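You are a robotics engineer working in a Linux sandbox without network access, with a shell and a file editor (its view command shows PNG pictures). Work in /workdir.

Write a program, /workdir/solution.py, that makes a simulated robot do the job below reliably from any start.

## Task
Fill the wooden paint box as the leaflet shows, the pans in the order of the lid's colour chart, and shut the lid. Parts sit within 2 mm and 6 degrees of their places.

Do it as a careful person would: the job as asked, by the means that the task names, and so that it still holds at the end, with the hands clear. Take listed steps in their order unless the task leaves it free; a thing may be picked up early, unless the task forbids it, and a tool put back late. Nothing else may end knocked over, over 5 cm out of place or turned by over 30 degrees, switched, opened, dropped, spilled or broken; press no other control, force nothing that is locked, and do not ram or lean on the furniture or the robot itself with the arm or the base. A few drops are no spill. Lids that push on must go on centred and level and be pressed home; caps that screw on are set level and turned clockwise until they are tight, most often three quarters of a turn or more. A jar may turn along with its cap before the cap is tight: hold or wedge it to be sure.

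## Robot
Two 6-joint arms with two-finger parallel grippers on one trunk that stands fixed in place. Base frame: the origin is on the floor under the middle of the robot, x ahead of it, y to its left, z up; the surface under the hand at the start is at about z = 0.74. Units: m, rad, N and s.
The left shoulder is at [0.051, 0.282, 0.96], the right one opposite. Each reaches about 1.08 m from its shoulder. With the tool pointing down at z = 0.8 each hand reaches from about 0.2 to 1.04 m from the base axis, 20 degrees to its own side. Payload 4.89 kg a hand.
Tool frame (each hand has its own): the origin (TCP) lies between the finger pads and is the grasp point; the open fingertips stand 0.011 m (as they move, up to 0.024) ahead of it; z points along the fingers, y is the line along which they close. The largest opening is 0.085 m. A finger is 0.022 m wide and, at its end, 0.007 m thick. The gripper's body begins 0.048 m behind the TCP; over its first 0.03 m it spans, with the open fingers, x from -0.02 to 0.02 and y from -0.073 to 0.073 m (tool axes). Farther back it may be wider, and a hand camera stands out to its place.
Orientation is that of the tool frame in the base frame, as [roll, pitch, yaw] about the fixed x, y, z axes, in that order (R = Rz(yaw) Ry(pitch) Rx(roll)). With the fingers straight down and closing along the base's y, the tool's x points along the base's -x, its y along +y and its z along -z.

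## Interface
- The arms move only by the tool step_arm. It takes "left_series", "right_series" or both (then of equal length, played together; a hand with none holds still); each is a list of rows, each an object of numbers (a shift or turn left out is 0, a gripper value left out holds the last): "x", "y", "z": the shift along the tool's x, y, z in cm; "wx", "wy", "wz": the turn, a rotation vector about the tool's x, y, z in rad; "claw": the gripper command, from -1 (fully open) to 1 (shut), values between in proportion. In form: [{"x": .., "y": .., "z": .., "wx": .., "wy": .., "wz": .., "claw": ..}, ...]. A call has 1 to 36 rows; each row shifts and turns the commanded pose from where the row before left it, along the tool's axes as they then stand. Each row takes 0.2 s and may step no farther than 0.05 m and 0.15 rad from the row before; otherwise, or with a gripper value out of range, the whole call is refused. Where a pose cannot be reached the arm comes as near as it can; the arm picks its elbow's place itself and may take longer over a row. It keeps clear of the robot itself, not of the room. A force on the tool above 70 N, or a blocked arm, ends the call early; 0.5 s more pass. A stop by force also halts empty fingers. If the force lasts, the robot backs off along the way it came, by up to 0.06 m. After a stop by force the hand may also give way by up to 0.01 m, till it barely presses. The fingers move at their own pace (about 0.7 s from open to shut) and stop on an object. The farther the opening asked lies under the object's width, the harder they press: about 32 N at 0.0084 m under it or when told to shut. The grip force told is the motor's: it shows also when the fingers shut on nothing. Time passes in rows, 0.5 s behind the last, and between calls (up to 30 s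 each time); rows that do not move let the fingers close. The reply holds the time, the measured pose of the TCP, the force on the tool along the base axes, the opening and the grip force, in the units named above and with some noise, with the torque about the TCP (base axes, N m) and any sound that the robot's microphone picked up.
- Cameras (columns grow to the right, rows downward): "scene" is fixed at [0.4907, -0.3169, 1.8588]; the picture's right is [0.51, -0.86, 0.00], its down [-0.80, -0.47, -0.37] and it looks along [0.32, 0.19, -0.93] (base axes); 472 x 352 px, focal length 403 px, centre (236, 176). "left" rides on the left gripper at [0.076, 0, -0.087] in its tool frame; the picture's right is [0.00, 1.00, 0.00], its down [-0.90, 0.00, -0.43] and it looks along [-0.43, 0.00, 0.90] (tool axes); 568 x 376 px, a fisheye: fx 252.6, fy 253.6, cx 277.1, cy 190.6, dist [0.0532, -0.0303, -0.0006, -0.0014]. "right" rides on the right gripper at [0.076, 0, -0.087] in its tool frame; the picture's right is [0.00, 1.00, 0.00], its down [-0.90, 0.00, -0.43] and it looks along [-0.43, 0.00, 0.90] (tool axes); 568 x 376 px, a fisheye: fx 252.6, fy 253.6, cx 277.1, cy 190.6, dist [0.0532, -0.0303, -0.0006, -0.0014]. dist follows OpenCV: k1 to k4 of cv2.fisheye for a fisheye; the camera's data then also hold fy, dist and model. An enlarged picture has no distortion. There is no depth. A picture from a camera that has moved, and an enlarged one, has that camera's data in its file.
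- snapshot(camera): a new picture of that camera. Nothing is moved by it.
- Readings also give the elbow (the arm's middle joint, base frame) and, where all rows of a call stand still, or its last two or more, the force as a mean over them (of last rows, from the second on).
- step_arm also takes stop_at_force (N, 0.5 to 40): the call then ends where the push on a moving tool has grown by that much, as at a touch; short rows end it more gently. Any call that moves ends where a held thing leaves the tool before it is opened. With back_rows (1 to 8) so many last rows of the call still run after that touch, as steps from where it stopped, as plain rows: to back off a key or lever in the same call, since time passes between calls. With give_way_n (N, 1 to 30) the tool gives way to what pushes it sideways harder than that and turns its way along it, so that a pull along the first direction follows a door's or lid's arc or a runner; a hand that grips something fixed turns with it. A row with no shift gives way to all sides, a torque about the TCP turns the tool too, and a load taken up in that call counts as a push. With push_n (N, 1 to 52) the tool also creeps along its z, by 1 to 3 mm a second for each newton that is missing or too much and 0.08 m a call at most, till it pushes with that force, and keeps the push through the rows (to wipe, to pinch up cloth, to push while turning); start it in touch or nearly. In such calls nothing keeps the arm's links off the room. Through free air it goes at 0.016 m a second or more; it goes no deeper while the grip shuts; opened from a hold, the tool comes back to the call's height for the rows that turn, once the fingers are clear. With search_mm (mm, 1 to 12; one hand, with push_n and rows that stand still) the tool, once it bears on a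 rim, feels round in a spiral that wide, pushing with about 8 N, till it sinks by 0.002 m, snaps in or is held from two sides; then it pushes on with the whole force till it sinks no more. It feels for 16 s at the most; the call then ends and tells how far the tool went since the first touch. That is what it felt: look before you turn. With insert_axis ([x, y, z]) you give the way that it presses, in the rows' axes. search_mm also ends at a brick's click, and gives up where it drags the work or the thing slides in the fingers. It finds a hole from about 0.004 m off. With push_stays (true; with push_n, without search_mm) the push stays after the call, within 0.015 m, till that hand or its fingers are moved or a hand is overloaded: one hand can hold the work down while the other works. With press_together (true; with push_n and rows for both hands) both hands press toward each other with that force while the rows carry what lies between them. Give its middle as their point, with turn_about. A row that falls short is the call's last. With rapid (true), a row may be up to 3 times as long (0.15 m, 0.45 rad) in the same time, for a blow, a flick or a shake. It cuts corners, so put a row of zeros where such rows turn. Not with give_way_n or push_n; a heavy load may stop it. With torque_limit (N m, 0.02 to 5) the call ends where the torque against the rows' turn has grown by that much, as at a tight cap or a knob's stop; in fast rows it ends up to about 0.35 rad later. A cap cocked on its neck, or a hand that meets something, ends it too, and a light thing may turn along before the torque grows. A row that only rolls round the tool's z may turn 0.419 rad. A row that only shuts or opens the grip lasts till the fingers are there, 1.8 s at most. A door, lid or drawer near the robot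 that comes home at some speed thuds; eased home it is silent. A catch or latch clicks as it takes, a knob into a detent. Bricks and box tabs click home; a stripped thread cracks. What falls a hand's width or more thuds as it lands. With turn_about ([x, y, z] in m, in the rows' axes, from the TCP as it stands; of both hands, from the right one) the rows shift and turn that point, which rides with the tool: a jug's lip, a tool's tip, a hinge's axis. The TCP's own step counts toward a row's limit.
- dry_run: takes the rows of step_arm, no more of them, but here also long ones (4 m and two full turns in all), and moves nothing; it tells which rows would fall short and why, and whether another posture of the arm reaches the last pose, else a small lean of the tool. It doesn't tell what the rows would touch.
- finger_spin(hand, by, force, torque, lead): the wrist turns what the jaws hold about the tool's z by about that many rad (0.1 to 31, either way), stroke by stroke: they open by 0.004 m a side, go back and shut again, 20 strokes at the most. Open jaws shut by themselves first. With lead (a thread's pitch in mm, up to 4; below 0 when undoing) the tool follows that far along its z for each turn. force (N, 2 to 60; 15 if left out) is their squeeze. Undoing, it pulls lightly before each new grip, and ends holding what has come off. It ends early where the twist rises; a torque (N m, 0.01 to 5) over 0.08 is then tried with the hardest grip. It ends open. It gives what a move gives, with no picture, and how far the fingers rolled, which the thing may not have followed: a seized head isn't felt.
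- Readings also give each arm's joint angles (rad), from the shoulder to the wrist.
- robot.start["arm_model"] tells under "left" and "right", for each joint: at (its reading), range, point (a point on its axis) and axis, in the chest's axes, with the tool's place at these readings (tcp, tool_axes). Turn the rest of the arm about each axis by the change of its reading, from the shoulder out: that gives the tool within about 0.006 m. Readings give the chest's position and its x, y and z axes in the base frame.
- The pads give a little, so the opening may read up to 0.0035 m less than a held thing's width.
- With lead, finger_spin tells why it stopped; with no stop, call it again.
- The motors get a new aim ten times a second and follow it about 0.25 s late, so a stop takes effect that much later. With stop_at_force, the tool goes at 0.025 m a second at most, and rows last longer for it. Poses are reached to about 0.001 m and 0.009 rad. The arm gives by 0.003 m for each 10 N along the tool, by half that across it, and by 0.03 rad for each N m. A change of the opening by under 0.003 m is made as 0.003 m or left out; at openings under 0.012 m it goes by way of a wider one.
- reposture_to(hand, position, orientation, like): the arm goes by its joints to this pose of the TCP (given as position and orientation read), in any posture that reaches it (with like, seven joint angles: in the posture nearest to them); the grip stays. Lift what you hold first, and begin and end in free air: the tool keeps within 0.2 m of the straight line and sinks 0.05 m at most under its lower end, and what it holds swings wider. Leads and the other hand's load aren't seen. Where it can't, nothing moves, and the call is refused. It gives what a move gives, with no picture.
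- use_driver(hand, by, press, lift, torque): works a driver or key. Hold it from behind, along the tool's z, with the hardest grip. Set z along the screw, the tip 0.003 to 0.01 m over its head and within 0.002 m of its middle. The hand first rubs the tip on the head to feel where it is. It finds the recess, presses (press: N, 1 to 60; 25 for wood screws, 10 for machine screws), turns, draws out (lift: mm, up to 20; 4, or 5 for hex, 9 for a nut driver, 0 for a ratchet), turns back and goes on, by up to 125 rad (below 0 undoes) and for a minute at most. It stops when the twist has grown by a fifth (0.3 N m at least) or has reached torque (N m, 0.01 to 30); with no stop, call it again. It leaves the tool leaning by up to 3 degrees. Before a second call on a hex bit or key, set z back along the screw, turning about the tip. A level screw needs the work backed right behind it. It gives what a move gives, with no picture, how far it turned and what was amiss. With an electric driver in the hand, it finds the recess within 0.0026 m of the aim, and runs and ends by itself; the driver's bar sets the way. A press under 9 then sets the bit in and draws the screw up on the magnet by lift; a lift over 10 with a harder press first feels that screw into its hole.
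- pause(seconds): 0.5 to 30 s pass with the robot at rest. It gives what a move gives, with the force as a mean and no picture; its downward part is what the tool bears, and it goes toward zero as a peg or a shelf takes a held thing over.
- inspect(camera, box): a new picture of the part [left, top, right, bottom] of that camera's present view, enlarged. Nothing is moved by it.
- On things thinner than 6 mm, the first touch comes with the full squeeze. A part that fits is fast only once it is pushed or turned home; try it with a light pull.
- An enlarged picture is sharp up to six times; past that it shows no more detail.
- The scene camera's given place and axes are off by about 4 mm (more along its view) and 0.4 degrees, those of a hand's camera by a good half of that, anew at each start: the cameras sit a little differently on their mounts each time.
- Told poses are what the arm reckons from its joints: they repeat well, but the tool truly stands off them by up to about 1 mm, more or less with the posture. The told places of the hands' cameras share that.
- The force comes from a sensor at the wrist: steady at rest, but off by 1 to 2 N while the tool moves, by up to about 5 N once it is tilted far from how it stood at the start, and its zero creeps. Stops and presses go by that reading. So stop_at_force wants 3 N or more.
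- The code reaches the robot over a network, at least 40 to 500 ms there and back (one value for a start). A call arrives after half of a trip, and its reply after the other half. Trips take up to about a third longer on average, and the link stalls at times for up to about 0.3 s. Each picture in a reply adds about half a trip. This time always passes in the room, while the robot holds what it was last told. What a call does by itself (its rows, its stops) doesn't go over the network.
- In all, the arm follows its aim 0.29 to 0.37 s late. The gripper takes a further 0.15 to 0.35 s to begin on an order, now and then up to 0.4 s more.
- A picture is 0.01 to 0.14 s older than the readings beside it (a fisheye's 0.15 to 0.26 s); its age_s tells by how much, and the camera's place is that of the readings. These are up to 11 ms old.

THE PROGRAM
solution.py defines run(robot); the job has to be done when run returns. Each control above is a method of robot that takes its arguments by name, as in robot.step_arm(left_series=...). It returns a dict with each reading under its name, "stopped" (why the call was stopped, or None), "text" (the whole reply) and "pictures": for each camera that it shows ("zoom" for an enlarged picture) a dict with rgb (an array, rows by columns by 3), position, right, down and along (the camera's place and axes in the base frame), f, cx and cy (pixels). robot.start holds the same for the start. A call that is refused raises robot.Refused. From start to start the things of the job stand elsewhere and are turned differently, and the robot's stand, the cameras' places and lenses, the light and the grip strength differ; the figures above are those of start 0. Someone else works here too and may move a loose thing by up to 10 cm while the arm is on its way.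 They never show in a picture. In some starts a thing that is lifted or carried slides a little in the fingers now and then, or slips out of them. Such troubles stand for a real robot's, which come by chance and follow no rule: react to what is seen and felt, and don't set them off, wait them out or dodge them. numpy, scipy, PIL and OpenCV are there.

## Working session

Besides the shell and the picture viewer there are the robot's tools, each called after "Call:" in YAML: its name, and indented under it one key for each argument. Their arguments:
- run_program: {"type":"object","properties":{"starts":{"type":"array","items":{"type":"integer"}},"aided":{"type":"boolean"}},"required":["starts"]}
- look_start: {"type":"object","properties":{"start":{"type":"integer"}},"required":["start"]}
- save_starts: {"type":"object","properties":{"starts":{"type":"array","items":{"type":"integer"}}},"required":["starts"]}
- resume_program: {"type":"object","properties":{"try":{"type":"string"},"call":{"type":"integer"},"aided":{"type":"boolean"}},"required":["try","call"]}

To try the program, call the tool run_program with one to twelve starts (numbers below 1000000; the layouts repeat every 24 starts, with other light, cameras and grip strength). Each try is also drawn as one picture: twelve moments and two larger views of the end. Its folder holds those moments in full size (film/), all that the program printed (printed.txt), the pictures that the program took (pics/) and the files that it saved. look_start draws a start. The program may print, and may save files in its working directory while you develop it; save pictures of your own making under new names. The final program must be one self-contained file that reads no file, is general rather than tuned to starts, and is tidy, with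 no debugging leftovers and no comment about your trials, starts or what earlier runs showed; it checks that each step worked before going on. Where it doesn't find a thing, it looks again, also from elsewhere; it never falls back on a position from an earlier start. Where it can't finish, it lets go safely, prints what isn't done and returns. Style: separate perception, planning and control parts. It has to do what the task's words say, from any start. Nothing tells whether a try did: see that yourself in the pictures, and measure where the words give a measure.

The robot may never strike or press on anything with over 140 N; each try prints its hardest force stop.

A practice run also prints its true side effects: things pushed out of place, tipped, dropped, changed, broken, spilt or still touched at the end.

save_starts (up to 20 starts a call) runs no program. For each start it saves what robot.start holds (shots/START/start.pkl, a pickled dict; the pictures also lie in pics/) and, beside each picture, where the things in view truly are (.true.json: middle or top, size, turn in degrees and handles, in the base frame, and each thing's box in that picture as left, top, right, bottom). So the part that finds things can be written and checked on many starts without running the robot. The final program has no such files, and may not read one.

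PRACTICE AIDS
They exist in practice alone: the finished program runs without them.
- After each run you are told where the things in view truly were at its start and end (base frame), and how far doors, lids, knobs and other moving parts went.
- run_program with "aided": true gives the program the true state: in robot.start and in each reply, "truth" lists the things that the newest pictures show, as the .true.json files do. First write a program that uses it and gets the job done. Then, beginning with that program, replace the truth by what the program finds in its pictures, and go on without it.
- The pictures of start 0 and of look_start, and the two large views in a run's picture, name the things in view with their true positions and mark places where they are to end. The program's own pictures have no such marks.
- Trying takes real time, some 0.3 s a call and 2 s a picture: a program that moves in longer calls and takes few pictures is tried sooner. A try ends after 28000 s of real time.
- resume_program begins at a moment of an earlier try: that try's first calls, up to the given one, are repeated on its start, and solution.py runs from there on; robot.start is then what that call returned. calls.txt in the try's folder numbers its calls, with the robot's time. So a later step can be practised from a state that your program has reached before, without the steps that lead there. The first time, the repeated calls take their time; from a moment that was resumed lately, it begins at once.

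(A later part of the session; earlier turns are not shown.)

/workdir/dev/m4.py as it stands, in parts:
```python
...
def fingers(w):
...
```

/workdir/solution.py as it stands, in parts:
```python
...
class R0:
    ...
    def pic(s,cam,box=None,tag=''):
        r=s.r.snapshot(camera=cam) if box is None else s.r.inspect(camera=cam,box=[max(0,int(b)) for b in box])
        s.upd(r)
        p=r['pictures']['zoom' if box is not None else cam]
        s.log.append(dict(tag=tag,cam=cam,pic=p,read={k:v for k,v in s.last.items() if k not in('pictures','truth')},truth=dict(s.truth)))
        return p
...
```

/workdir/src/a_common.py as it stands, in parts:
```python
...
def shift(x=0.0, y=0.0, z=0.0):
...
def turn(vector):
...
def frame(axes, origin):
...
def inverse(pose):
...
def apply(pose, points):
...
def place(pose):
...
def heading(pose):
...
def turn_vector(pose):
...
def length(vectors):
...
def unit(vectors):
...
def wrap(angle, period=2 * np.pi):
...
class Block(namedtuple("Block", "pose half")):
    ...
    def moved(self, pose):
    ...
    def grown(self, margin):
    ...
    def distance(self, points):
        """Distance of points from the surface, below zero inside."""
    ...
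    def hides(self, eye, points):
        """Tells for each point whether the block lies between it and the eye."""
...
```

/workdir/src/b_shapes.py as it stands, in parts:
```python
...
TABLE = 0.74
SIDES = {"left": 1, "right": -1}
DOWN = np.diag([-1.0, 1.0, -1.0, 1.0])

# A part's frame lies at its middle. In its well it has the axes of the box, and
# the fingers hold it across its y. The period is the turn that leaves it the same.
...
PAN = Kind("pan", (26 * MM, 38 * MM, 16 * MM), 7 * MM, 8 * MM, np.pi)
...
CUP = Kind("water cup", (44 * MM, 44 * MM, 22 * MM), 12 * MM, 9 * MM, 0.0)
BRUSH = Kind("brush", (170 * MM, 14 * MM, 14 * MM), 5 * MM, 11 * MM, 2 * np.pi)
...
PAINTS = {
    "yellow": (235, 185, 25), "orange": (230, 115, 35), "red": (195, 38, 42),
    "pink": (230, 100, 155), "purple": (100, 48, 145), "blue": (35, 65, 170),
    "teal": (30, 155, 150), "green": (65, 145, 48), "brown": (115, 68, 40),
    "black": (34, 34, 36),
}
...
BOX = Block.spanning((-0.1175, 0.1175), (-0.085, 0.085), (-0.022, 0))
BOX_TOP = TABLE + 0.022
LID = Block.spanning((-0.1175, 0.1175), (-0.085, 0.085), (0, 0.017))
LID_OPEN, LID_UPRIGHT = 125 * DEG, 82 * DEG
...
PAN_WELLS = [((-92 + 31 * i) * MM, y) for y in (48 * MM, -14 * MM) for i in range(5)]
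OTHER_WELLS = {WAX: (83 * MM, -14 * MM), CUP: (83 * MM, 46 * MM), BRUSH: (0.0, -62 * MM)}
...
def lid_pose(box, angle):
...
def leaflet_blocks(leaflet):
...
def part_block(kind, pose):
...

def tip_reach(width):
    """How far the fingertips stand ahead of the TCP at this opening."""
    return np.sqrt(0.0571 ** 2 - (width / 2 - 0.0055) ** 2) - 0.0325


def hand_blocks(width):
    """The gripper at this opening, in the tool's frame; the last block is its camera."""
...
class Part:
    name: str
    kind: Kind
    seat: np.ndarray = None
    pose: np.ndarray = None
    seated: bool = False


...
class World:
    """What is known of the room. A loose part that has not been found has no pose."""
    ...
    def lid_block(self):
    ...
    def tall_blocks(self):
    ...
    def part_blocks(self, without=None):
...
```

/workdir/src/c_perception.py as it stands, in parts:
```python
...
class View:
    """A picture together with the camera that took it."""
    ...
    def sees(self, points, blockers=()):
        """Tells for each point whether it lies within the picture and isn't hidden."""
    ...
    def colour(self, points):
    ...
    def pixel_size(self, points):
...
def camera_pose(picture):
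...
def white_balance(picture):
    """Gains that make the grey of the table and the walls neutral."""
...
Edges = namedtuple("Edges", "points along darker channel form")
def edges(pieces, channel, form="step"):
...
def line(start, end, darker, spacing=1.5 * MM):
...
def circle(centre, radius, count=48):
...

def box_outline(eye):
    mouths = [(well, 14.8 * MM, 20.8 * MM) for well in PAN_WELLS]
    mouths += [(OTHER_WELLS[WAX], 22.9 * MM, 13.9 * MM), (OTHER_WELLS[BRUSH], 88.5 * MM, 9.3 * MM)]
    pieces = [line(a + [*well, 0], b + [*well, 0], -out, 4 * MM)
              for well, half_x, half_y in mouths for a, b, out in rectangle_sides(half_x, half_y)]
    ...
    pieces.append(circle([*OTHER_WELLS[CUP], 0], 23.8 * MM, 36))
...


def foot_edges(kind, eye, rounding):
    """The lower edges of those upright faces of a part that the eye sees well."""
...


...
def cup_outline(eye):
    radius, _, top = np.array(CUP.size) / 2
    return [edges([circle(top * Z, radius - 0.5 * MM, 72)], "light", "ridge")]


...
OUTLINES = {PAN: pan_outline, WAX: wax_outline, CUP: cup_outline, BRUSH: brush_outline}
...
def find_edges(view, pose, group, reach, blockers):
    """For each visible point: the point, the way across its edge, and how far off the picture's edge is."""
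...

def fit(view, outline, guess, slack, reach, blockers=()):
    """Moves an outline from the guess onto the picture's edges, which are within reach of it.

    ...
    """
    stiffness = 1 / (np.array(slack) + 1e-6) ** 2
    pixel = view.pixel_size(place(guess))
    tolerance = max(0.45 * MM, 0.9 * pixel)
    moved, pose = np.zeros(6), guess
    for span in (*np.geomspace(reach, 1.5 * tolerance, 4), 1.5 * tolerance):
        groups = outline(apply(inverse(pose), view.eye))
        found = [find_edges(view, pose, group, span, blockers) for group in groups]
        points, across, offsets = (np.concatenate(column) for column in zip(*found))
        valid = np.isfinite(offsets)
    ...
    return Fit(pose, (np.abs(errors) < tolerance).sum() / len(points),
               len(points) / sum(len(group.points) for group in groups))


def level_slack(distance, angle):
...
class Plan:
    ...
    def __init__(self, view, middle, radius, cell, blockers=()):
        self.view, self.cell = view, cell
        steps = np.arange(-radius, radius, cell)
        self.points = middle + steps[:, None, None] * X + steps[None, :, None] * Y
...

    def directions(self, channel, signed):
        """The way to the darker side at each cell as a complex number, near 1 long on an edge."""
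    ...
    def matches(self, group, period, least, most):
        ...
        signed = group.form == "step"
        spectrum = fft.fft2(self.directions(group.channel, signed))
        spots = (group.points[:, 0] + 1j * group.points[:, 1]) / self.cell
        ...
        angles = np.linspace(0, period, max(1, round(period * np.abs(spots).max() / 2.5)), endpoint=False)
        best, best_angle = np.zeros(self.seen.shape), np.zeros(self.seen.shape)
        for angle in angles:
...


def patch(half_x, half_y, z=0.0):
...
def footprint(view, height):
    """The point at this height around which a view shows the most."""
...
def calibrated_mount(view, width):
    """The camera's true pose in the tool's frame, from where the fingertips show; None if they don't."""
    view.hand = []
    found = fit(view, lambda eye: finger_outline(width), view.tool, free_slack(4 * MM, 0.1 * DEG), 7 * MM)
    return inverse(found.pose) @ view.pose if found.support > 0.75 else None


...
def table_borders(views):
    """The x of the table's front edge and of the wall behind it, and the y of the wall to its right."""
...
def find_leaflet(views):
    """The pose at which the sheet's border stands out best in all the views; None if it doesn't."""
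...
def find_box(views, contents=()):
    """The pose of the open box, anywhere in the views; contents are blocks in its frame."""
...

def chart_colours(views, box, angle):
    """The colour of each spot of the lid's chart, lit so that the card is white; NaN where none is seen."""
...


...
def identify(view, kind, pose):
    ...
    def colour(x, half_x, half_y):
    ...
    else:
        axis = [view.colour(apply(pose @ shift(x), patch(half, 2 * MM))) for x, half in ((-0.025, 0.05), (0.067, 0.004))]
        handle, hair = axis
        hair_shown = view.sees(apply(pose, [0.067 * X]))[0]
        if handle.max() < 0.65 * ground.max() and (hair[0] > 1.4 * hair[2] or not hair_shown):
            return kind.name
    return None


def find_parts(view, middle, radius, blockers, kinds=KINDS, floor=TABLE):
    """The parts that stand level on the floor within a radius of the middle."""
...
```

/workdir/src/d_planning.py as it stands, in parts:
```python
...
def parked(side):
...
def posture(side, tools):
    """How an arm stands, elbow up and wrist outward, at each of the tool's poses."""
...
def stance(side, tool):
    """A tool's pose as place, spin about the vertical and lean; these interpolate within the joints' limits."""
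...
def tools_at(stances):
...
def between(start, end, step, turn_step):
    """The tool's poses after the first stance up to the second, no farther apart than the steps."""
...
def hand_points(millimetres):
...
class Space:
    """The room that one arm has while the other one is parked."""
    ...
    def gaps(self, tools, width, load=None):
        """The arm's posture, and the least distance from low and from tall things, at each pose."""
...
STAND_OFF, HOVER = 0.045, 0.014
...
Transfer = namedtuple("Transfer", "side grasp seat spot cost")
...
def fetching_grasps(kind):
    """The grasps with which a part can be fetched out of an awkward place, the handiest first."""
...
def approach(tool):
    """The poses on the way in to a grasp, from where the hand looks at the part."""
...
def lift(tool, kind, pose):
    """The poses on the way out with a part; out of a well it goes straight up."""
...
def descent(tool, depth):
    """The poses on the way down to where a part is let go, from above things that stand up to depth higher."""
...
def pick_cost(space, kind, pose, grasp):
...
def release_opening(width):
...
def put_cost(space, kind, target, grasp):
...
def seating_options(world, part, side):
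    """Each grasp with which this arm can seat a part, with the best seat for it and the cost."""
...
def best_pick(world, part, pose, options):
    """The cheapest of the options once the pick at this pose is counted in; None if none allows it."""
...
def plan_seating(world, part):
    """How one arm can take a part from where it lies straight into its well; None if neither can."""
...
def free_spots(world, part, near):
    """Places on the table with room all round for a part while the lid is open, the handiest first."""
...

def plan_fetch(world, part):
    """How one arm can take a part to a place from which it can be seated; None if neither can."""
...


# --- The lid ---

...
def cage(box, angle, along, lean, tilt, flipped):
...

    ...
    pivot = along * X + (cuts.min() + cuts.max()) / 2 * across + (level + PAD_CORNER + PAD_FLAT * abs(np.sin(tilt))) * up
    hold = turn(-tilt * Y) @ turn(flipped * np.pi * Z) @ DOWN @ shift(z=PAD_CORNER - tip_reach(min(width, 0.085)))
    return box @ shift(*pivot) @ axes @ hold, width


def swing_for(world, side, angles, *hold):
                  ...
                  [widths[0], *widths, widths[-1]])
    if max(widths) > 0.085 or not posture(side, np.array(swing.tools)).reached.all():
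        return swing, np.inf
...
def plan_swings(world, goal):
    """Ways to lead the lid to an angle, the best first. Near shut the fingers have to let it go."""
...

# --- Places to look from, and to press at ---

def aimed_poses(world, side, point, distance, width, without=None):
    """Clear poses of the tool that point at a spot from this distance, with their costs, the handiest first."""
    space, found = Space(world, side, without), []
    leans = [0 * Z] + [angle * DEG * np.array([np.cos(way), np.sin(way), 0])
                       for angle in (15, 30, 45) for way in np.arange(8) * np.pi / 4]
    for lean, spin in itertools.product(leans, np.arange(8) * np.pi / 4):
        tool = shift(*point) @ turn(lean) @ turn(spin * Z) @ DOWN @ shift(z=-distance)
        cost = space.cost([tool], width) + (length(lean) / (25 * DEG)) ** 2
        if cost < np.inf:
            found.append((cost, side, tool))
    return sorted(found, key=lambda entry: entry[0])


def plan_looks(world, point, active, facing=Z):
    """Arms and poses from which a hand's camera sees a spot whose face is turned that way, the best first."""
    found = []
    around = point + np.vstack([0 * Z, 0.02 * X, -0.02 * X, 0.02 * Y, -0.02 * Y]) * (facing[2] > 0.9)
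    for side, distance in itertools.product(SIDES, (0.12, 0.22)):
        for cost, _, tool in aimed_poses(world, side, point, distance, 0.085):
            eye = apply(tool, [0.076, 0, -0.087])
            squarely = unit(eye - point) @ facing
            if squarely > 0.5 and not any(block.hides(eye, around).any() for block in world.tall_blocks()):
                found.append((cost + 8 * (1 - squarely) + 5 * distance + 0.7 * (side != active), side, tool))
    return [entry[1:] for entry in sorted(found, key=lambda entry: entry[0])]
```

View /workdir/view/m.png

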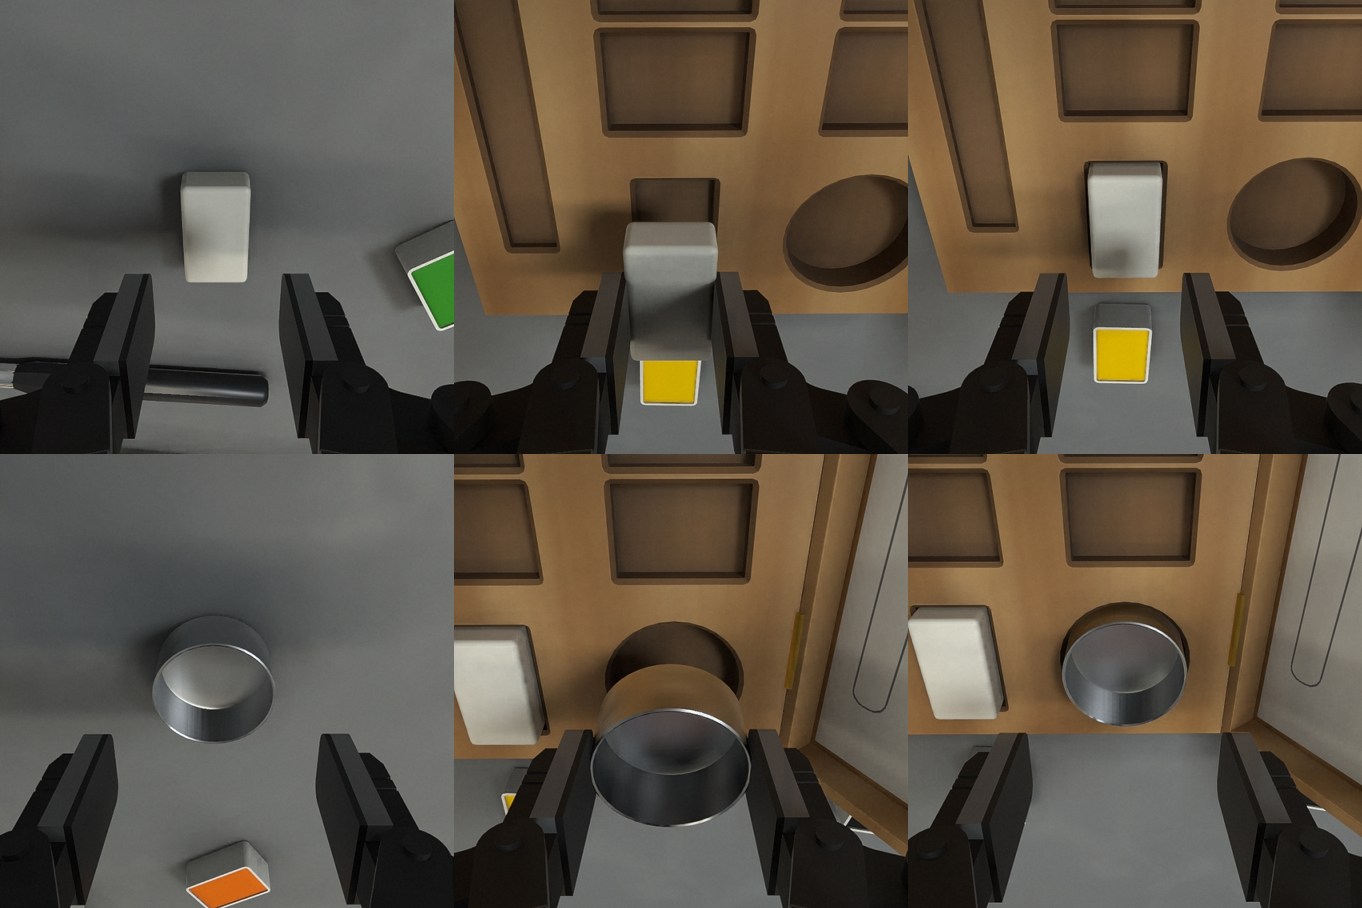

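```bash
cd /workdir; python3 - <<'E'
import re
p='src/c_perception.py';s=open(p).read()
def rep(a,b,n=1):
    global s
    assert s.count(a)>=1,a
    s=s.replace(a,b)
rep('''def box_outline(eye):''','''def placed(outline, pose):
    """The outline of a thing that stands at this pose within another."""
    axes = pose[:3, :3].T
    return lambda eye: [group._replace(points=apply(pose, group.points), along=group.along @ axes,
                                       darker=group.darker @ axes) for group in outline(apply(inverse(pose), eye))]


def box_outline(eye):''')
rep('''def foot_edges(kind''','''def lid_outline(eye):
    """In a frame on the hinge: the edges along which the lid stands out from what is behind it."""
    lid, pieces = LID.moved(shift(y=-LID.half[1])), []
    for face, other in ((-Y, Z), (-Y, -Z), (X, Z), (X, -Z), (-X, Z), (-X, -Z)):
        middle = place(lid.pose) + (face + other) * lid.half
        if ((eye - middle) @ face) * ((eye - middle) @ other) < 0:
            half = np.cross(face, other) * (lid.half - 5 * MM)
            pieces.append(line(middle - half, middle + half, -unit(face + other), 4 * MM))
    return [edges(pieces, "white")]


def foot_edges(kind''')
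rep('''    return [edges([circle(top * Z, radius - 0.5 * MM, 72)], "light", "ridge")]
''','''    points, along, inward = circle((1.2 * MM - top) * Z, radius - MM)
    at_rim = points + (eye - points) * (top - points[:, 2:]) / (eye[2] - points[:, 2:])
    shown = length(at_rim[:, :2]) < radius - 3 * MM
    return [edges([circle(top * Z, radius - 0.5 * MM, 72)], "light", "ridge"),
            edges([(points[shown], along[shown], -inward[shown])], "light", "either")]
''')
rep('''def fit(view, outline, guess, slack, reach, blockers=()):
    """Moves an outline from the guess onto the picture's edges, which are within reach of it.''','''def fit(views, outline, guess, slack, reach, blockers=()):
    """Moves an outline from the guess onto the pictures' edges, which are within reach of it.''')
rep('''    pixel = view.pixel_size(place(guess))
''','''    pixel = max(view.pixel_size(place(guess)) for view in views)
''')
rep('''        groups = outline(apply(inverse(pose), view.eye))
        found = [find_edges(view, pose, group, span, blockers) for group in groups]
''','''        groups = [(view, group) for view in views for group in outline(apply(inverse(pose), view.eye))]
        found = [find_edges(view, pose, group, span, blockers) for view, group in groups]
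''')
rep('sum(len(group.points) for group in groups))','sum(len(group.points) for _, group in groups))')
rep('= fit(view, ','= fit([view], ')
rep('steps = np.arange(-radius, radius, cell)','count = cv2.getOptimalDFTSize(int(2 * radius / cell))\n        steps = (np.arange(count) - count / 2) * cell')
rep('spectrum = fft.fft2(self.directions(group.channel, signed))','spectrum = fft.fft2(self.directions(group.channel, signed).astype(np.complex64))')
rep('best, best_angle = np.zeros(self.seen.shape), np.zeros(self.seen.shape)','best, best_angle = np.zeros((2, *self.seen.shape), np.float32)')
rep('''def chart_colours(''','''def fit_box(view, world, blockers=()):
    """The exact pose of the box near where it is known to stand; None if it isn't there."""
    contents = [placed(OUTLINES[part.kind], part.seat) for part in world.parts if part.seated and part.kind is PAN]
    blockers = [*blockers, world.lid_block(), *(block.grown(-MM) for block in world.part_blocks())]

    def outline(eye):
        return [group for each in (box_outline, *contents) for group in each(eye)]

    slack = 5 * MM, 5 * MM, 0.5 * MM, 0.1 * DEG, 0.1 * DEG, 2 * DEG
    found = max((fit([view], outline, world.box, slack, reach, blockers) for reach in (2 * MM, 6 * MM)),
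                key=lambda found: found.support)
    return found.pose if found.support > 0.55 else None


def lid_angle(view, box):
    """How far the lid stands open; None if it doesn't show."""
    hinge = box @ shift(y=BOX.half[1])
    fits = [fit([view], lid_outline, hinge @ turn(-angle * DEG * X), (MM, MM, 0, 5 * DEG, 0, 0.5 * DEG), 7 * MM)
            for angle in range(0, 131, 5)]
    best = max(fits, key=lambda found: found.support * min(found.shown, 0.3))
    return wrap(-turn_vector(inverse(hinge) @ best.pose)[0]) if best.support > 0.5 else None


def chart_colours(''')
rep('''        axis = [view.colour(apply(pose @ shift(x), patch(half, 2 * MM))) for x, half in ((-0.025, 0.05), (0.067, 0.004))]
        handle, hair = axis
        hair_shown = view.sees(apply(pose, [0.067 * X]))[0]
        if handle.max() < 0.65 * ground.max() and (hair[0] > 1.4 * hair[2] or not hair_shown):
            return kind.name
''','''        handle, hair, *sides = (view.colour(apply(pose @ shift(x, y), patch(half, 2 * MM))) for x, y, half in (
            (-0.025, 0, 0.05), (0.067, 0, 0.004), (-0.025, -0.02, 0.05), (-0.025, 0.02, 0.05)))
        brown = hair[0] > 1.4 * hair[2] or not view.sees(apply(pose, [0.067 * X]))[0]
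        if brown and handle.max() < 0.7 * np.max(sides, axis=1).min() and handle[0] < 1.3 * handle[2] + 6:
            return kind.name
''')
s+='''

def distinct(sightings):
    """The best sighting of each part and at each place."""
    kept = []
    for sighting in sorted(sightings, key=lambda sighting: -sighting.quality):
        if all(sighting.name != other.name and length(place(sighting.pose) - place(other.pose)) > 0.018
               for other in kept):
            kept.append(sighting)
    return kept


def fit_held(view, kind, grasp):
    """The pose in the tool's frame of the part between the fingers; None if it doesn't show there."""
    held = inverse(grasp.tool)
    if kind is CUP:
        held = held @ turn(heading(grasp.tool @ DOWN) * Z)
    slack = 3 * MM, 0.3 * MM, 0.5 * MM, 0.3 * DEG, 1.5 * DEG, 2 * DEG * (kind is not CUP)
    found = fit([view], OUTLINES[kind], view.tool @ held, slack, 2 * MM)
    if found.support < 0.7:
        slid = [held @ shift(x * MM, 0, z * MM) @ turn(pitch * DEG * Y)
                for x in (-6, 0, 6) for z in (-3, 0) for pitch in (-20, -10, 0, 10, 20)]
        best = max((fit([view], OUTLINES[kind], view.tool @ pose, 2 * np.array(slack), 4 * MM) for pose in slid),
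                   key=lambda found: found.support)
        found = best if best.support > found.support + 0.1 else found
    slide = inverse(view.tool) @ found.pose @ inverse(held)
    return slide @ inverse(grasp.tool) if found.support > 0.4 else None


def sits_well(view, world, box, part):
    """Tells whether a part shows level and at its place in its well."""
    seat, kind = box @ part.seat, part.kind
    blockers = [world.lid_block(), *(block.grown(-MM) for block in world.part_blocks(part))]

    def above_box(eye):
        groups = OUTLINES[kind](eye)[:1 if kind is CUP else None]
        return [Edges(*(column[group.points[:, 2] > -place(part.seat)[2] - 2 * MM] for column in group[:3]), *group[3:])
                for group in groups]

    found = fit([view], above_box, seat, level_slack(3 * MM, 4 * DEG * (kind is not CUP)), 2.5 * MM, blockers)
    off = inverse(seat) @ found.pose
    return found.support > 0.6 and length(place(off)) < 1.6 * MM and abs(heading(off)) < 4 * DEG


def overlooked(view, world, cells):
    """Those of the places on the table at which the view wouldn't show a part well."""
    around = cells[:, None] + 0.018 * np.array([X, -X, Y, -Y])
    shown = view.sees(around, world.tall_blocks()).all(axis=1)
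    return cells[~(shown & (view.pixel_size(cells) < 1.8 * MM) & (unit(view.eye - cells)[:, 2] > 0.55))]
'''
open(p,'w').write(s)

p='src/d_planning.py';s=open(p).read()
i=s.index('# --- Places to look from')
s=s[:i]+'''# --- Places to look from, and to press at ---

def survey_poses(side, leaflet):
    """Poses high above the table from which an arm's camera takes in its half of it."""
    depths = [(0.58, 0.0), (0.76, 0.1), (0.88, 0.35)]
    outer, inner = {"left": (0.32, 0.06), "right": (-0.42, -0.18)}[side]
    tools = [shift(x, y, 0.99) @ turn(-tilt * Y) @ DOWN
             for y, way in ((outer, depths), (inner, depths[::-1])) for x, tilt in way]
    return [tool for tool in tools if leaflet is None or leaflet_blocks(leaflet)[0].distance(place(tool)) > 0.06]


def table_cells(world):
    """Places all over the table at which the top of a loose part may be."""
    cells = np.array([(x, y, TABLE + 0.016) for x in np.arange(world.front + 0.03, world.back - 0.1, 0.02)
                      for y in np.arange(max(world.right + 0.05, -0.7), 0.6, 0.02)])
    for block in [BOX.moved(world.box), *leaflet_blocks(world.leaflet)]:
        cells = cells[block.distance(cells) > 0.025]
    return cells


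def aimed_poses(point, distance):
    """Poses of the tool that point at a spot from this distance, and how far each leans."""
    leans = [0 * Z] + [angle * DEG * np.array([np.cos(way), np.sin(way), 0])
                       for angle in (15, 30, 45) for way in np.arange(8) * np.pi / 4]
    stances = np.array([np.r_[point, spin, lean[:2]] for lean in leans for spin in np.arange(8) * np.pi / 4])
    return tools_at(stances) @ shift(z=-distance), length(stances[:, 4:])


def handiest(world, tools, costs, width, arms):
    """Those of the poses that an arm can take, each with that arm; arms tells where each tool is now."""
    found = []
    for side, now in arms.items():
        arm, roll = posture(side, tools), posture(side, now[None]).roll
        total = (costs + 5 * np.maximum(0.6 - arm.bend, 0) + 0.15 * np.abs(arm.roll - roll)
                 + 1.5 * length(place(tools) - place(now)))
        found += [(total[i], side, i) for i in np.nonzero(arm.reached & (total < np.inf))[0]]
    for _, side, i in sorted(found):
        _, low, tall = Space(world, side).gaps(tools[i:i + 1], width)
        if min(low[0], tall[0]) > 0.02:
            yield side, tools[i]


def plan_looks(world, points, arms, facing=Z):
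    """Arms and poses from which a hand's camera sees points on a face turned that way, the best first."""
    middle = points.mean(axis=0)
    tools, leans = (np.concatenate(column) for column in zip(*(aimed_poses(middle, far) for far in (0.12, 0.22))))
    eyes = place(tools @ hand_blocks(WIDE_OPEN)[-1].pose)
    squarely = unit(eyes - middle) @ facing
    costs = (leans / (25 * DEG)) ** 2 + 8 * (1 - squarely) + 5 * length(eyes - middle)
    for block in world.tall_blocks():
        costs[block.hides(eyes[:, None], points).any(axis=1) | (squarely < 0.58)] = np.inf
    return handiest(world, tools, costs, WIDE_OPEN, arms)


def plan_presses(world, point, arms):
    """Arms and poses from which the shut fingertips go straight down onto a point, the best first."""
    tools, leans = aimed_poses(point + 0.03 * Z, tip_reach(0))
    return handiest(world, tools, (leans / (20 * DEG)) ** 2, 0, arms)


def lowest_point(tool, width):
    return apply(tool, hand_points(round(width / MM)))[:, 2].min()
'''
rep('min(width, 0.085)','min(width, WIDE_OPEN)');rep('max(widths) > 0.085','max(widths) > WIDE_OPEN')
open(p,'w').write(s)
p='src/b_shapes.py';s=open(p).read()
rep('DOWN = np.diag([-1.0, 1.0, -1.0, 1.0])\n','DOWN = np.diag([-1.0, 1.0, -1.0, 1.0])\nWIDE_OPEN = 0.085\n')
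rep('''    seat: np.ndarray = None
    pose: np.ndarray = None
''','''    seat: np.ndarray
    last_seen: np.ndarray
    pose: np.ndarray = None
''')
open(p,'w').write(s)
E
cat > src/e_control.py <<'E'

# ----------------------------------------------------------------------------
# Control
# ----------------------------------------------------------------------------

class Setback(Exception):
    """A step didn't work out; it may be tried again."""


class Arm:
    """One arm with its gripper and its camera."""

    CLOSE_UP, FINGERS = [170, 80, 390, 300], [140, 110, 420, 340]
    MOST_ROWS, MOST_SHIFT, MOST_TURN = 36, 0.045, 0.145

    def __init__(self, robot, side):
        self.robot, self.side = robot, side
        model, picture = robot.start["arm_model"][side], robot.start["pictures"][side]
        axes = Rotation.from_matrix(np.transpose(model["tool_axes"])).as_matrix()
        tool = frame(axes, np.add(model["tcp"], robot.start["chest position"]))
        self.mount = self.told_mount = inverse(tool) @ camera_pose(picture)
        self.balance = white_balance(picture)
        self.read(robot.start)

    def read(self, reply):
        axes = Rotation.from_euler("xyz", reply[f"{self.side}_orientation"]).as_matrix()
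        self.tool = frame(axes, reply[f"{self.side}_position"])
        self.width = reply[f"{self.side}_width"]
        self.force = np.array(reply[f"{self.side}_contact_force"])

    def play(self, rows, **options):
        """Plays rows; tells why they were stopped, or None."""
        for first in range(0, len(rows), self.MOST_ROWS):
            reply = self.robot.step_arm(**{f"{self.side}_series": rows[first:first + self.MOST_ROWS]}, **options)
            self.read(reply)
            if reply["stopped"]:
                return reply["stopped"]
        return None

    @staticmethod
    def claw(width):
        return {} if width is None else {"claw": float(np.clip(1 - 2 * width / WIDE_OPEN, -1, 1))}

    def rows(self, tools, widths, most_shift):
        """The rows that lead through the poses and then let the arm come to rest."""
        rows = []
        for start, end, width in zip([self.tool, *tools], tools, itertools.chain(widths, itertools.repeat(None))):
            way = inverse(start) @ end
            count = int(max(length(place(way)) / most_shift, length(turn_vector(way)) / self.MOST_TURN)) + 1
            rotation = turn_vector(way) / count
            for i in range(count):
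                step = np.r_[100 * apply(turn(-i * rotation), place(way) / count), rotation]
                rows.append(dict(zip(("x", "y", "z", "wx", "wy", "wz"), step.tolist()), **self.claw(width)))
        return rows + [{"x": 0.0}] * 2

    def move(self, tools, widths=(), most_shift=MOST_SHIFT):
        """Moves through free air."""
        stopped = self.play(self.rows(tools, widths, most_shift))
        if stopped:
            raise Setback(f"the {self.side} arm was stopped: {stopped}")

    def feel(self, tools, force, widths=(), most_shift=5 * MM):
        """Moves slowly until it meets this force; tells whether it did."""
        return bool(self.play(self.rows(tools, widths, most_shift), stop_at_force=force))

    def grip(self, width):
        self.play([self.claw(width)])

    def look(self, box=None):
        if box is None:
            picture = self.robot.snapshot(camera=self.side)["pictures"][self.side]
        else:
            picture = self.robot.inspect(camera=self.side, box=box)["pictures"]["zoom"]
        self.tool = camera_pose(picture) @ inverse(self.told_mount)
        hand = [block.grown(0.7 * MM).moved(self.tool) for block in hand_blocks(self.width)[:-1]]
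        return View(picture, self.tool @ self.mount, self.balance, self.tool, hand)

    def look_at(self, kind):
        """A view that takes in a part of this kind at the fingertips."""
        return self.look(None if kind is BRUSH else self.CLOSE_UP)

    def calibrate(self):
        """Finds how the camera sits on its mount, unless that is known by now."""
        if self.mount is self.told_mount:
            mount = calibrated_mount(self.look(self.FINGERS), self.width)
            self.mount = self.mount if mount is None else mount


class Rig:
    """Both arms; one works while the other is parked."""

    def __init__(self, robot):
        self.arms = {side: Arm(robot, side) for side in SIDES}
        self.arm = self.arms["left"]

    def tools(self):
        return {side: arm.tool for side, arm in self.arms.items()}

    def glide(self, side, goal):
        """Moves an arm straight to a pose, high above everything."""
        self.arm = self.arms[side]
        self.arm.move(between(stance(side, self.arm.tool), stance(side, goal), 0.04, 0.14), [WIDE_OPEN])

    def go(self, world, side, goal, width, load=None):
        """Moves an arm to a pose by a clear way; empty fingers open or shut to the width meanwhile."""
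        if side != self.arm.side:
            self.park(world)
            self.arm = self.arms[side]
        route = Space(world, side).route(self.arm.tool, goal, width, load)
        if route is None:
            raise Setback(f"the {side} arm has no clear way")
        self.arm.move(route, [] if load else [width])
        return self.arm

    def go_to_any(self, world, choices, width):
        """Moves an arm to the first of the choices that it has a way to; None if there is none."""
        for side, tool in itertools.islice(choices, 5):
            if Space(world, side).route(self.arms[side].tool, tool, width) is not None:
                return self.go(world, side, tool, width)
        return None

    def park(self, world):
        if length(place(self.arm.tool) - place(parked(self.arm.side))) > 0.02:
            self.go(world, self.arm.side, parked(self.arm.side), self.arm.width)
E
cat > src/f_job.py <<'E'


# ----------------------------------------------------------------------------
# The job
# ----------------------------------------------------------------------------

class Job:
    TRIES = 8
    SQUEEZE = 9 * MM

    def __init__(self, robot):
        self.robot, self.rig = robot, Rig(robot)
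        self.world = None
        self.unseen = None
        self.held = None
        self.shut = False

    def do(self):
        self.persist(self.survey, lambda: self.world is not None and self.world.parts)
        for part in self.world.parts:
            self.persist(lambda: self.advance(part), lambda: self.within_reach(part))
        for _ in range(3):
            for part in self.world.parts:
                self.persist(lambda: self.advance(part), lambda: part.seated)
            if self.check_box():
                return self.persist(self.shut_lid, lambda: self.shut)
        raise Setback("the parts don't stay in their wells")

    def persist(self, step, done):
        """Repeats a step until it has worked."""
        for _ in range(self.TRIES):
            if done():
                return
            try:
                self.let_go()
                step()
            except Setback as setback:
                print(f"Trying again: {setback}.")
        if not done():
            raise Setback("a step failed time and again")

    def undone(self):
        if self.world is None or not self.world.parts:
            return ["the box isn't filled", "the lid isn't shut"]
        return ([f"the {part.name} isn't in its place" for part in self.world.parts if not part.seated]
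                + ([] if self.shut else ["the lid isn't shut"]))

    # --- Finding things ---

    def sweep(self, leaflet):
        """Views of the whole table from above."""
        views = []
        self.rig.glide("right", parked("right"))
        for side in SIDES:
            for tool in survey_poses(side, leaflet):
                self.rig.glide(side, tool)
                self.rig.arm.calibrate()
                views.append(self.rig.arm.look())
            self.rig.glide(side, parked(side))
        return views

    def survey(self):
        first = [View(picture, camera_pose(picture), white_balance(picture))
                 for picture in self.robot.start["pictures"].values()]
        views = self.sweep(find_leaflet(first))
        leaflet, box = find_leaflet(first + views), find_box(views)
        if leaflet is None or box is None:
            raise Setback("the box or the leaflet doesn't show")
        world = self.world = World(*table_borders(first + views), leaflet, box)
        paints = read_chart(first + views, box, world.lid) or self.read_chart()
        wells = [(f"{paint} pan", PAN, well) for paint, well in zip(paints, PAN_WELLS)]
        wells += [(kind.name, kind, well) for kind, well in OTHER_WELLS.items()]
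        behind_lid = apply(box, [0, 0.16, 0])
        world.parts = [Part(name, kind, shift(*well, kind.size[2] / 2 - kind.well_depth), behind_lid)
                       for name, kind, well in wells]
        self.unseen = table_cells(world)
        self.take_in(views)

    def read_chart(self):
        lid = lid_pose(self.world.box, self.world.lid)
        view = self.look_at(apply(lid, patch(0.09, 0.06, -2 * MM)), -lid[:3, 2])
        paints = view and read_chart([view], self.world.box, self.world.lid)
        self.rig.park(self.world)
        if not paints:
            raise Setback("the colour chart can't be read")
        return paints

    def look_at(self, points, facing=Z):
        """A view of these points; None if no hand gets to see them."""
        arm = self.rig.go_to_any(self.world, plan_looks(self.world, points, self.rig.tools(), facing), WIDE_OPEN)
        return arm and arm.look()

    def take_in(self, views):
        """Notes the loose parts that show in the views, and what of the table these cover."""
        sightings = []
        for view in views:
            radius = min(0.3, 1.1 * (view.eye[2] - TABLE))
            sightings += find_parts(view, footprint(view, TABLE), radius, self.world.blockers())
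            self.unseen = overlooked(view, self.world, self.unseen)
        self.world.note(distinct(sightings))

    def lose(self, part, where):
        part.pose, part.seated, part.last_seen = None, False, where
        self.unseen = table_cells(self.world)

    def search(self, part):
        """Looks from one place after another, outward from where the part was, and behind the lid."""
        for radius, lid in ((0.15, self.world.lid), (0.15, LID_UPRIGHT), (2, LID_OPEN), (2, LID_UPRIGHT)):
            cells = self.unseen[length(self.unseen - part.last_seen) < radius]
            if len(cells):
                self.swing_lid(lid)
            while len(cells):
                cell = cells[length(cells - part.last_seen).argmin()]
                cells = cells[length(cells - cell) > 0.025]
                view = self.look_at(cell + patch(0.02, 0.02))
                if view:
                    self.take_in([view])
                    cells = overlooked(view, self.world, cells)
                if part.pose is not None:
                    return
        self.lose(part, part.last_seen)
        raise Setback(f"the {part.name} doesn't show")

    def measure_box(self, view, blockers=()):
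        """The box's exact pose as this view has it."""
        box = fit_box(view, self.world, blockers)
        if box is None:
            raise Setback("the box isn't where it was")
        self.world.box = shift(*place(box)[:2], BOX_TOP) @ turn(heading(box) * Z)
        return box

    # --- Moving parts ---

    def within_reach(self, part):
        """Tells whether a part can be taken while the lid is wide open."""
        return part.pose is not None and plan_transfer(replace(self.world, lid=LID_OPEN), part) is not None

    def advance(self, part):
        """Takes a part into its well, or to a place from which it can go there."""
        if part.pose is None:
            return self.search(part)
        self.swing_lid(LID_OPEN if self.within_reach(part) else LID_UPRIGHT)
        transfer = self.aim(part)
        self.pick(part, transfer)
        if transfer.spot is None:
            self.seat(part, transfer)
        else:
            self.set_down(transfer.spot)

    def aim(self, part):
        """Brings a hand above a part, and follows the part if it lies elsewhere by now."""
        transfer = None
        for _ in range(4):
            if transfer is None or pick_cost(Space(self.world, transfer.side, part), part.kind, part.pose,
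                                             transfer.grasp) == np.inf:
                transfer = plan_transfer(self.world, part)
            if transfer is None:
                self.lose(part, place(part.pose))
                raise Setback(f"no hand gets at the {part.name}")
            stand = approach(part.pose @ transfer.grasp.tool)[0]
            arm = self.rig.go(self.world, transfer.side, stand, transfer.grasp.opening)
            before, part.pose = part.pose, None
            self.world.note(distinct(find_parts(arm.look_at(part.kind), place(before), 0.04,
                                                self.world.blockers(), [part.kind])))
            if part.pose is None:
                self.lose(part, place(before))
                raise Setback(f"the {part.name} isn't where it was")
            part.pose = nearest_alike(part.kind, part.pose, before)
            change = inverse(before) @ part.pose
            if (length(place(change)) < 8 * MM and abs(heading(change)) < 10 * DEG
                    and pick_cost(Space(self.world, transfer.side, part), part.kind, part.pose, transfer.grasp) < np.inf):
                return transfer
            transfer = None
        raise Setback(f"the {part.name} doesn't keep its place")

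    def pick(self, part, transfer):
        arm, grasp, pose = self.rig.arm, transfer.grasp, part.pose
        tool = pose @ grasp.tool
        arm.move([approach(tool)[0], tool @ shift(z=-0.02)], most_shift=0.015)
        if arm.feel([tool @ shift(z=-0.017), tool], 5) and length(place(arm.tool) - place(tool)) > 2 * MM:
            arm.move(approach(tool)[:1])
            self.lose(part, place(pose))
            raise Setback(f"the fingers met something at the {part.name}")
        arm.grip(min(grasp.width - self.SQUEEZE, min(part.kind.size[:2]) - 2 * MM))
        if not min(part.kind.size[:2]) - 5 * MM < arm.width < grasp.width + 3 * MM:
            arm.grip(grasp.opening)
            arm.move(approach(tool)[:1])
            raise Setback(f"the fingers didn't get the {part.name}")
        part.pose, self.held = None, (part, grasp)
        arm.move(lift(tool, part.kind, pose), most_shift=0.015)

    def carry(self, target):
        """Carries the held part to above its target."""
        part, grasp = self.held
        hover = descent(target @ grasp.tool, part.kind.size[2])[0]
        load = part_block(part.kind, inverse(grasp.tool))
        return self.rig.go(self.world, self.rig.arm.side, hover, grasp.width, load)

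    def release(self, pose):
        (part, _), self.held, arm = self.held, None, self.rig.arm
        arm.grip(release_opening(arm.width + MM))
        part.pose = pose
        arm.move([shift(z=part.kind.size[2] + HOVER) @ arm.tool], most_shift=0.012)

    def set_down(self, spot):
        arm, tool = self.carry(spot), spot @ self.held[1].tool
        arm.feel([shift(z=0.012) @ tool, shift(z=-0.5 * MM) @ tool], 4, most_shift=3 * MM)
        self.release(spot)

    def seat(self, part, transfer):
        kind, arm = part.kind, self.carry(self.world.box @ transfer.seat)
        for _ in range(3):
            view = arm.look_at(kind)
            held = fit_held(view, kind, transfer.grasp)
            if held is None:
                raise Setback(f"the {part.name} doesn't show between the fingers")
            box = self.measure_box(view, [part_block(kind, view.tool @ held).grown(MM)])
            tool = box @ transfer.seat @ inverse(held)
            tool = shift(z=max(place(box)[2] + 0.5 * MM - lowest_point(tool, arm.width), -0.5 * MM)) @ tool
            mouth = box @ shift(z=kind.well_depth) @ transfer.seat @ inverse(held)
            arm.move([shift(z=0.012) @ mouth, shift(z=4 * MM) @ mouth], most_shift=8 * MM)
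            arm.feel([shift(z=3 * MM) @ mouth, tool], 5, most_shift=2 * MM)
            if place(arm.tool)[2] < place(tool)[2] + 2 * MM:
                break
            arm.move([view.tool], most_shift=0.012)
        else:
            raise Setback(f"the {part.name} doesn't go into its well")
        self.release(self.world.box @ transfer.seat)
        view = arm.look_at(kind)
        part.seated = sits_well(view, self.world, self.measure_box(view), part)
        if not part.seated:
            raise Setback(f"the {part.name} doesn't sit well")

    def let_go(self):
        """Puts down on the table what the hand still holds."""
        if self.held is None:
            return
        (part, grasp), arm = self.held, self.rig.arm
        arm.grip(0)
        if arm.width < 5 * MM:
            self.held = None
            return self.lose(part, place(arm.tool))
        self.set_down(plan_spot(self.world, part, arm.side, grasp, arm.tool @ inverse(grasp.tool)))

    # --- The box and its lid ---

    def check_box(self):
        """Looks whether every part still sits in its well."""
        view = self.look_at(apply(self.world.box, patch(0.11, 0.07, 0.01)))
        box = self.measure_box(view)
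        for part in self.world.parts:
            if not sits_well(view, self.world, box, part):
                print("check fails", part.name)
        return True

    def lead_lid(self, goal):
        """Leads the lid by its free edge, held loosely between the fingers."""
        swing = next(plan_swings(self.world, goal), None)
        if swing is None:
            raise Setback("no hand gets at the lid")
        arm = self.rig.go(self.world, swing.side, swing.tools[0], swing.widths[0])
        arm.move([swing.tools[0], swing.tools[1] @ shift(z=-0.03)], most_shift=0.015)
        blocked = arm.feel(swing.tools[1:-1], 10, swing.widths[1:-1], 8 * MM)
        arm.move([arm.tool @ shift(z=-STAND_OFF)], most_shift=8 * MM)
        angle = lid_angle(arm.look(), self.world.box)
        self.world.lid = goal if angle is None else angle
        if blocked:
            raise Setback("the lid doesn't give way")

    def swing_lid(self, goal):
        if abs(self.world.lid - goal) > 8 * DEG:
            self.lead_lid(goal)

    def shut_lid(self):
        self.swing_lid(0)
        top = apply(self.world.box, [0, -0.06, 2 * LID.half[2]])
        arm = self.rig.go_to_any(self.world, plan_presses(self.world, top, self.rig.tools()), 0)
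        if arm is None:
            raise Setback("no hand gets at the lid")
        above = arm.tool
        gap = lowest_point(above, 0) - top[2]
        arm.feel([shift(z=-gap - 4 * MM) @ above], 6, most_shift=2 * MM)
        self.shut = lowest_point(arm.tool, 0) < top[2] + 1.5 * MM
        arm.move([above])


def run(robot):
    job = Job(robot)
    try:
        job.do()
    except Setback as setback:
        print(f"Giving up: {setback}.")
        job.let_go()
    if job.world:
        job.rig.park(job.world)
    print("Not done: " + "; ".join(job.undone()) + "." if job.undone() else "The box is filled and shut.")
E
python3 - <<'E'
p='/workdir/src/b_shapes.py';s=open(p).read()
s+='''
    def blockers(self):
        """What may hide a part that lies on the table."""
        return self.tall_blocks() + [BOX.moved(self.box)]

    def note(self, sightings):
        for sighting, part in itertools.product(sightings, self.parts):
            if part.seated:
                continue
            if part.name == sighting.name:
                part.pose, part.last_seen = sighting.pose, place(sighting.pose)
            elif part.pose is not None and length(place(part.pose) - place(sighting.pose)) < 0.015:
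                part.pose = None
'''
s=s.replace('''def tip_reach(''','''def nearest_alike(kind, pose, like):
    """Of the poses in which a part looks the same, the one that is turned most like another."""
    angle = heading(inverse(pose) @ like)
    return pose @ turn((angle - wrap(angle, kind.period) if kind.period else angle) * Z)


def tip_reach(''')
open(p,'w').write(s)
p='/workdir/src/d_planning.py';s=open(p).read()
a=s.index('def plan_fetch');b=s.index('# --- The lid')
s=s[:a]+'''def plan_spot(world, part, side, grasp, pose):
    """Where on the table an arm can put a part that is now at this pose, so that it can be seated from there."""
    opened, space = replace(world, lid=LID_OPEN), Space(world, side, part)
    onward = sorted((option for side in SIDES for option in seating_options(opened, part, side)),
                    key=lambda option: option.cost)
    onward = [option for option in onward if option.cost < onward[0].cost + 1.5][:8]
    for spot in free_spots(world, part, place(pose)):
        choices = []
        for angle in np.arange(-6, 6) * 30 * DEG:
            target = shift(*spot) @ turn((heading(pose) + angle) * Z)
            cost = put_cost(space, part.kind, target, grasp)
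            then = best_pick(opened, part, target, onward) if cost < 1.5 else None
            if then and then.cost < onward[0].cost + 2:
                choices.append((cost + then.cost + 0.1 * abs(angle), target))
        if choices:
            return min(choices, key=lambda choice: choice[0])[1]
    return None


def plan_fetch(world, part):
    """How one arm can take a part to a place from which it can be seated; None if neither can."""
    options = [Transfer(side, grasp, None, None, grasp.cost) for side in SIDES for grasp in fetching_grasps(part.kind)]
    fetch = best_pick(world, part, part.pose, options)
    spot = fetch and plan_spot(world, part, fetch.side, fetch.grasp, part.pose)
    return None if spot is None else fetch._replace(spot=spot)


def plan_transfer(world, part):
    """The next move for a part; it goes into its well only while the lid is wide open."""
    return world.lid > LID_OPEN - 10 * DEG and plan_seating(world, part) or plan_fetch(world, part)


'''+s[b:]
open(p,'w').write(s)
E
cat > dev/debug_tail.py <<'E'


# ======== debug harness (development builds only) ========
import pickle as _pickle, time as _time, traceback as _tb
_LOG, _T = [], {"t": 0.0, "truth": {}}
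_LINES = []
def _say(*a):
    _LINES.append(f"[{len(_LOG)} {_T['t']:.0f}s] " + " ".join(str(x) for x in a))
    if _T.get("echo"): _print(_LINES[-1])
_print = print
def print(*a):
    _say("PRINT", *a)
    if not _T.get("echo"): _print(f"[{len(_LOG)}]", *a)
def _six(p):
    return "(%s | %s)" % (" ".join(f"{v:.1f}" for v in place(p) / MM), " ".join(f"{v:.1f}" for v in turn_vector(p) / DEG))
class _Recorder:
    def __init__(self, robot):
        self._r, self.start, self.Refused = robot, robot.start, robot.Refused
        self._keep("start", {}, robot.start)
    def _keep(self, name, args, reply):
        r = dict(reply)
        r["pictures"] = {c: {k: v for k, v in p.items() if k != "rgb"} for c, p in (reply.get("pictures") or {}).items()}
        _LOG.append((name, args, r))
        _T["t"] = reply.get("t", _T["t"])
        for t in reply.get("truth") or []:
            _T["truth"][t["name"]] = t
        if reply.get("stopped"): _say("STOP", reply["stopped"])
        for l in (reply.get("text") or "").split("\n"):
            if l.startswith("heard"): _say(l)
    def __getattr__(self, name):
        def call(**args):
            reply = getattr(self._r, name)(**args)
            self._keep(name, args, reply)
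            return reply
        return call
_FITS = []
_fit = fit
def fit(*a, **k):
    r = _fit(*a, **k); _FITS.append((a, r)); del _FITS[:-60]; return r
def _trace(owner, name, show):
    old = owner[name] if isinstance(owner, dict) else getattr(owner, name)
    def new(*a, **k):
        del _FITS[:]
        r = old(*a, **k)
        _say(name, show(r, *a))
        if _T.get("hook"): _T["hook"](name, a, r)
        return r
    owner.__setitem__(name, new) if isinstance(owner, dict) else setattr(owner, name, new)
def _before(owner, name, show):
    old = getattr(owner, name)
    def new(*a, **k):
        _say(name.upper(), show(*a))
        return old(*a, **k)
    setattr(owner, name, new)
def _sup(): return "sup " + " ".join(f"{r.support:.2f}" for _, r in _FITS[:2]) + (f" max {max(r.support for _, r in _FITS):.2f}" if len(_FITS) > 2 else "")
def _xy(p): return f"{place(p)[0]/MM:.1f},{place(p)[1]/MM:.1f},{place(p)[2]/MM:.1f}@{heading(p)/DEG:.1f}"
_G = globals()
_trace(_G, "calibrated_mount", lambda r, v, w: _sup() + (" None" if r is None else _six(inverse(inverse(v.tool) @ v.pose) @ r)))
_trace(_G, "find_box", lambda r, *a: r is not None and _xy(r))
_trace(_G, "read_chart", lambda r, *a: "usual" if r == list(PAINTS) else r)
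_trace(_G, "fit_box", lambda r, v, w, *a: _sup() + (" None" if r is None else " " + _six(inverse(w.box) @ r) + " " + _xy(r)))
_trace(_G, "fit_held", lambda r, v, k, g: _sup() + (" None" if r is None else " " + _six(g.tool @ r)))
_trace(_G, "sits_well", lambda r, v, w, b, p: f"{p.name} {r} " + _sup() + " " + _six(inverse(b @ p.seat) @ _FITS[0][1].pose))
_trace(_G, "lid_angle", lambda r, *a: f"{r and r/DEG} " + _sup())
_trace(_G, "distinct", lambda r, *a: "; ".join(f"{s.name} {_xy(s.pose)} q{s.quality:.0f}" for s in r))
_before(Job, "pick", lambda j, p, t: f"{p.name} {t.side} tilt {np.arccos(-t.grasp.tool[2,2])/DEG:.0f} w{t.grasp.width/MM:.0f} o{t.grasp.opening/MM:.0f} {'fetch' if t.spot is not None else ''}")
_before(Job, "release", lambda j, p: f"off {_six(inverse(p @ j.held[1].tool) @ j.rig.arm.tool)} w {j.rig.arm.width/MM:.1f} F {j.rig.arm.force}")
_before(Job, "lead_lid", lambda j, g: f"{j.world.lid/DEG:.0f} -> {g/DEG:.0f}")
_before(Job, "search", lambda j, p: p.name)
_run = run
def run(robot):
    t = _time.process_time()
    try:
        _run(_Recorder(robot))
    except Exception:
        print(_tb.format_exc()[-900:])
    finally:
        if not _T.get("echo"):
            _pickle.dump(_LOG, open("log.pkl", "wb"))
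            open("trace.txt", "w").write("\n".join(_LINES) + "\n")
        _print(f"cpu {_time.process_time() - t:.0f}s sim {_T['t']:.0f}s calls {len(_LOG)}")
E
cat > dev/build.sh <<'E'
#!/bin/bash
cd /workdir
python3 - "$1" <<'P'
import glob,sys
s="\n\n\n".join(open(f).read().strip("\n") for f in sorted(glob.glob('src/*.py')))+"\n"
if sys.argv[1]=='debug': s+=open('dev/debug_tail.py').read()
open('solution.py','w').write(s); compile(s,'solution.py','exec'); print(s.count("\n"),'lines')
P
E
chmod +x dev/build.sh; dev/build.sh debug; cat /tmp/a.txt
```

```text
1791 lines
1 LID82r20n21 LID125r20n21 yellR0 oranR0 !!red pan pinkR0 purpR0 blueR0 tealR0 greeR0 browR0 blacR0 wax R0 wateR10 brusR0 LID0r20n51 18
2 yellL0 oranR0 red R0 pinkR5 purpR10 blueR0 tealR0 greeL30 browR0 blacR5 F:wax L20w42 wax R15 wateR20 brusR0 LID0r20n51 11
3 yellL0 oranR0 F:red L45w26 red L0 pinkL20 purpR0 blueL15 tealR0 greeL25 browR30 blacL0 wax L0 wateR10 brusR0 LID0r20n51 24
4 LID82r10n21 F:yellL38w43 LID125r10n21 yellL0 oranR0 F:red L45w38 red R0 pinkR5 purpR10 blueR0 tealR0 greeR0 browR0 blacL30 wax R15 wateR20 brusR0 LID0r20n51 17
5 yellL0 oranL0 red L0 pinkL0 purpR0 blueL0 tealR0 greeL0 browR0 blacL0 wax L0 wateR10 brusR15 LID0l20n51 11
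6 yellL10 oranR25 red L0 pinkL0 purpR0 blueL10 tealR0 greeR30 browR0 blacL0 wax L0 wateR25 brusR10 LID0l20n51 18
```

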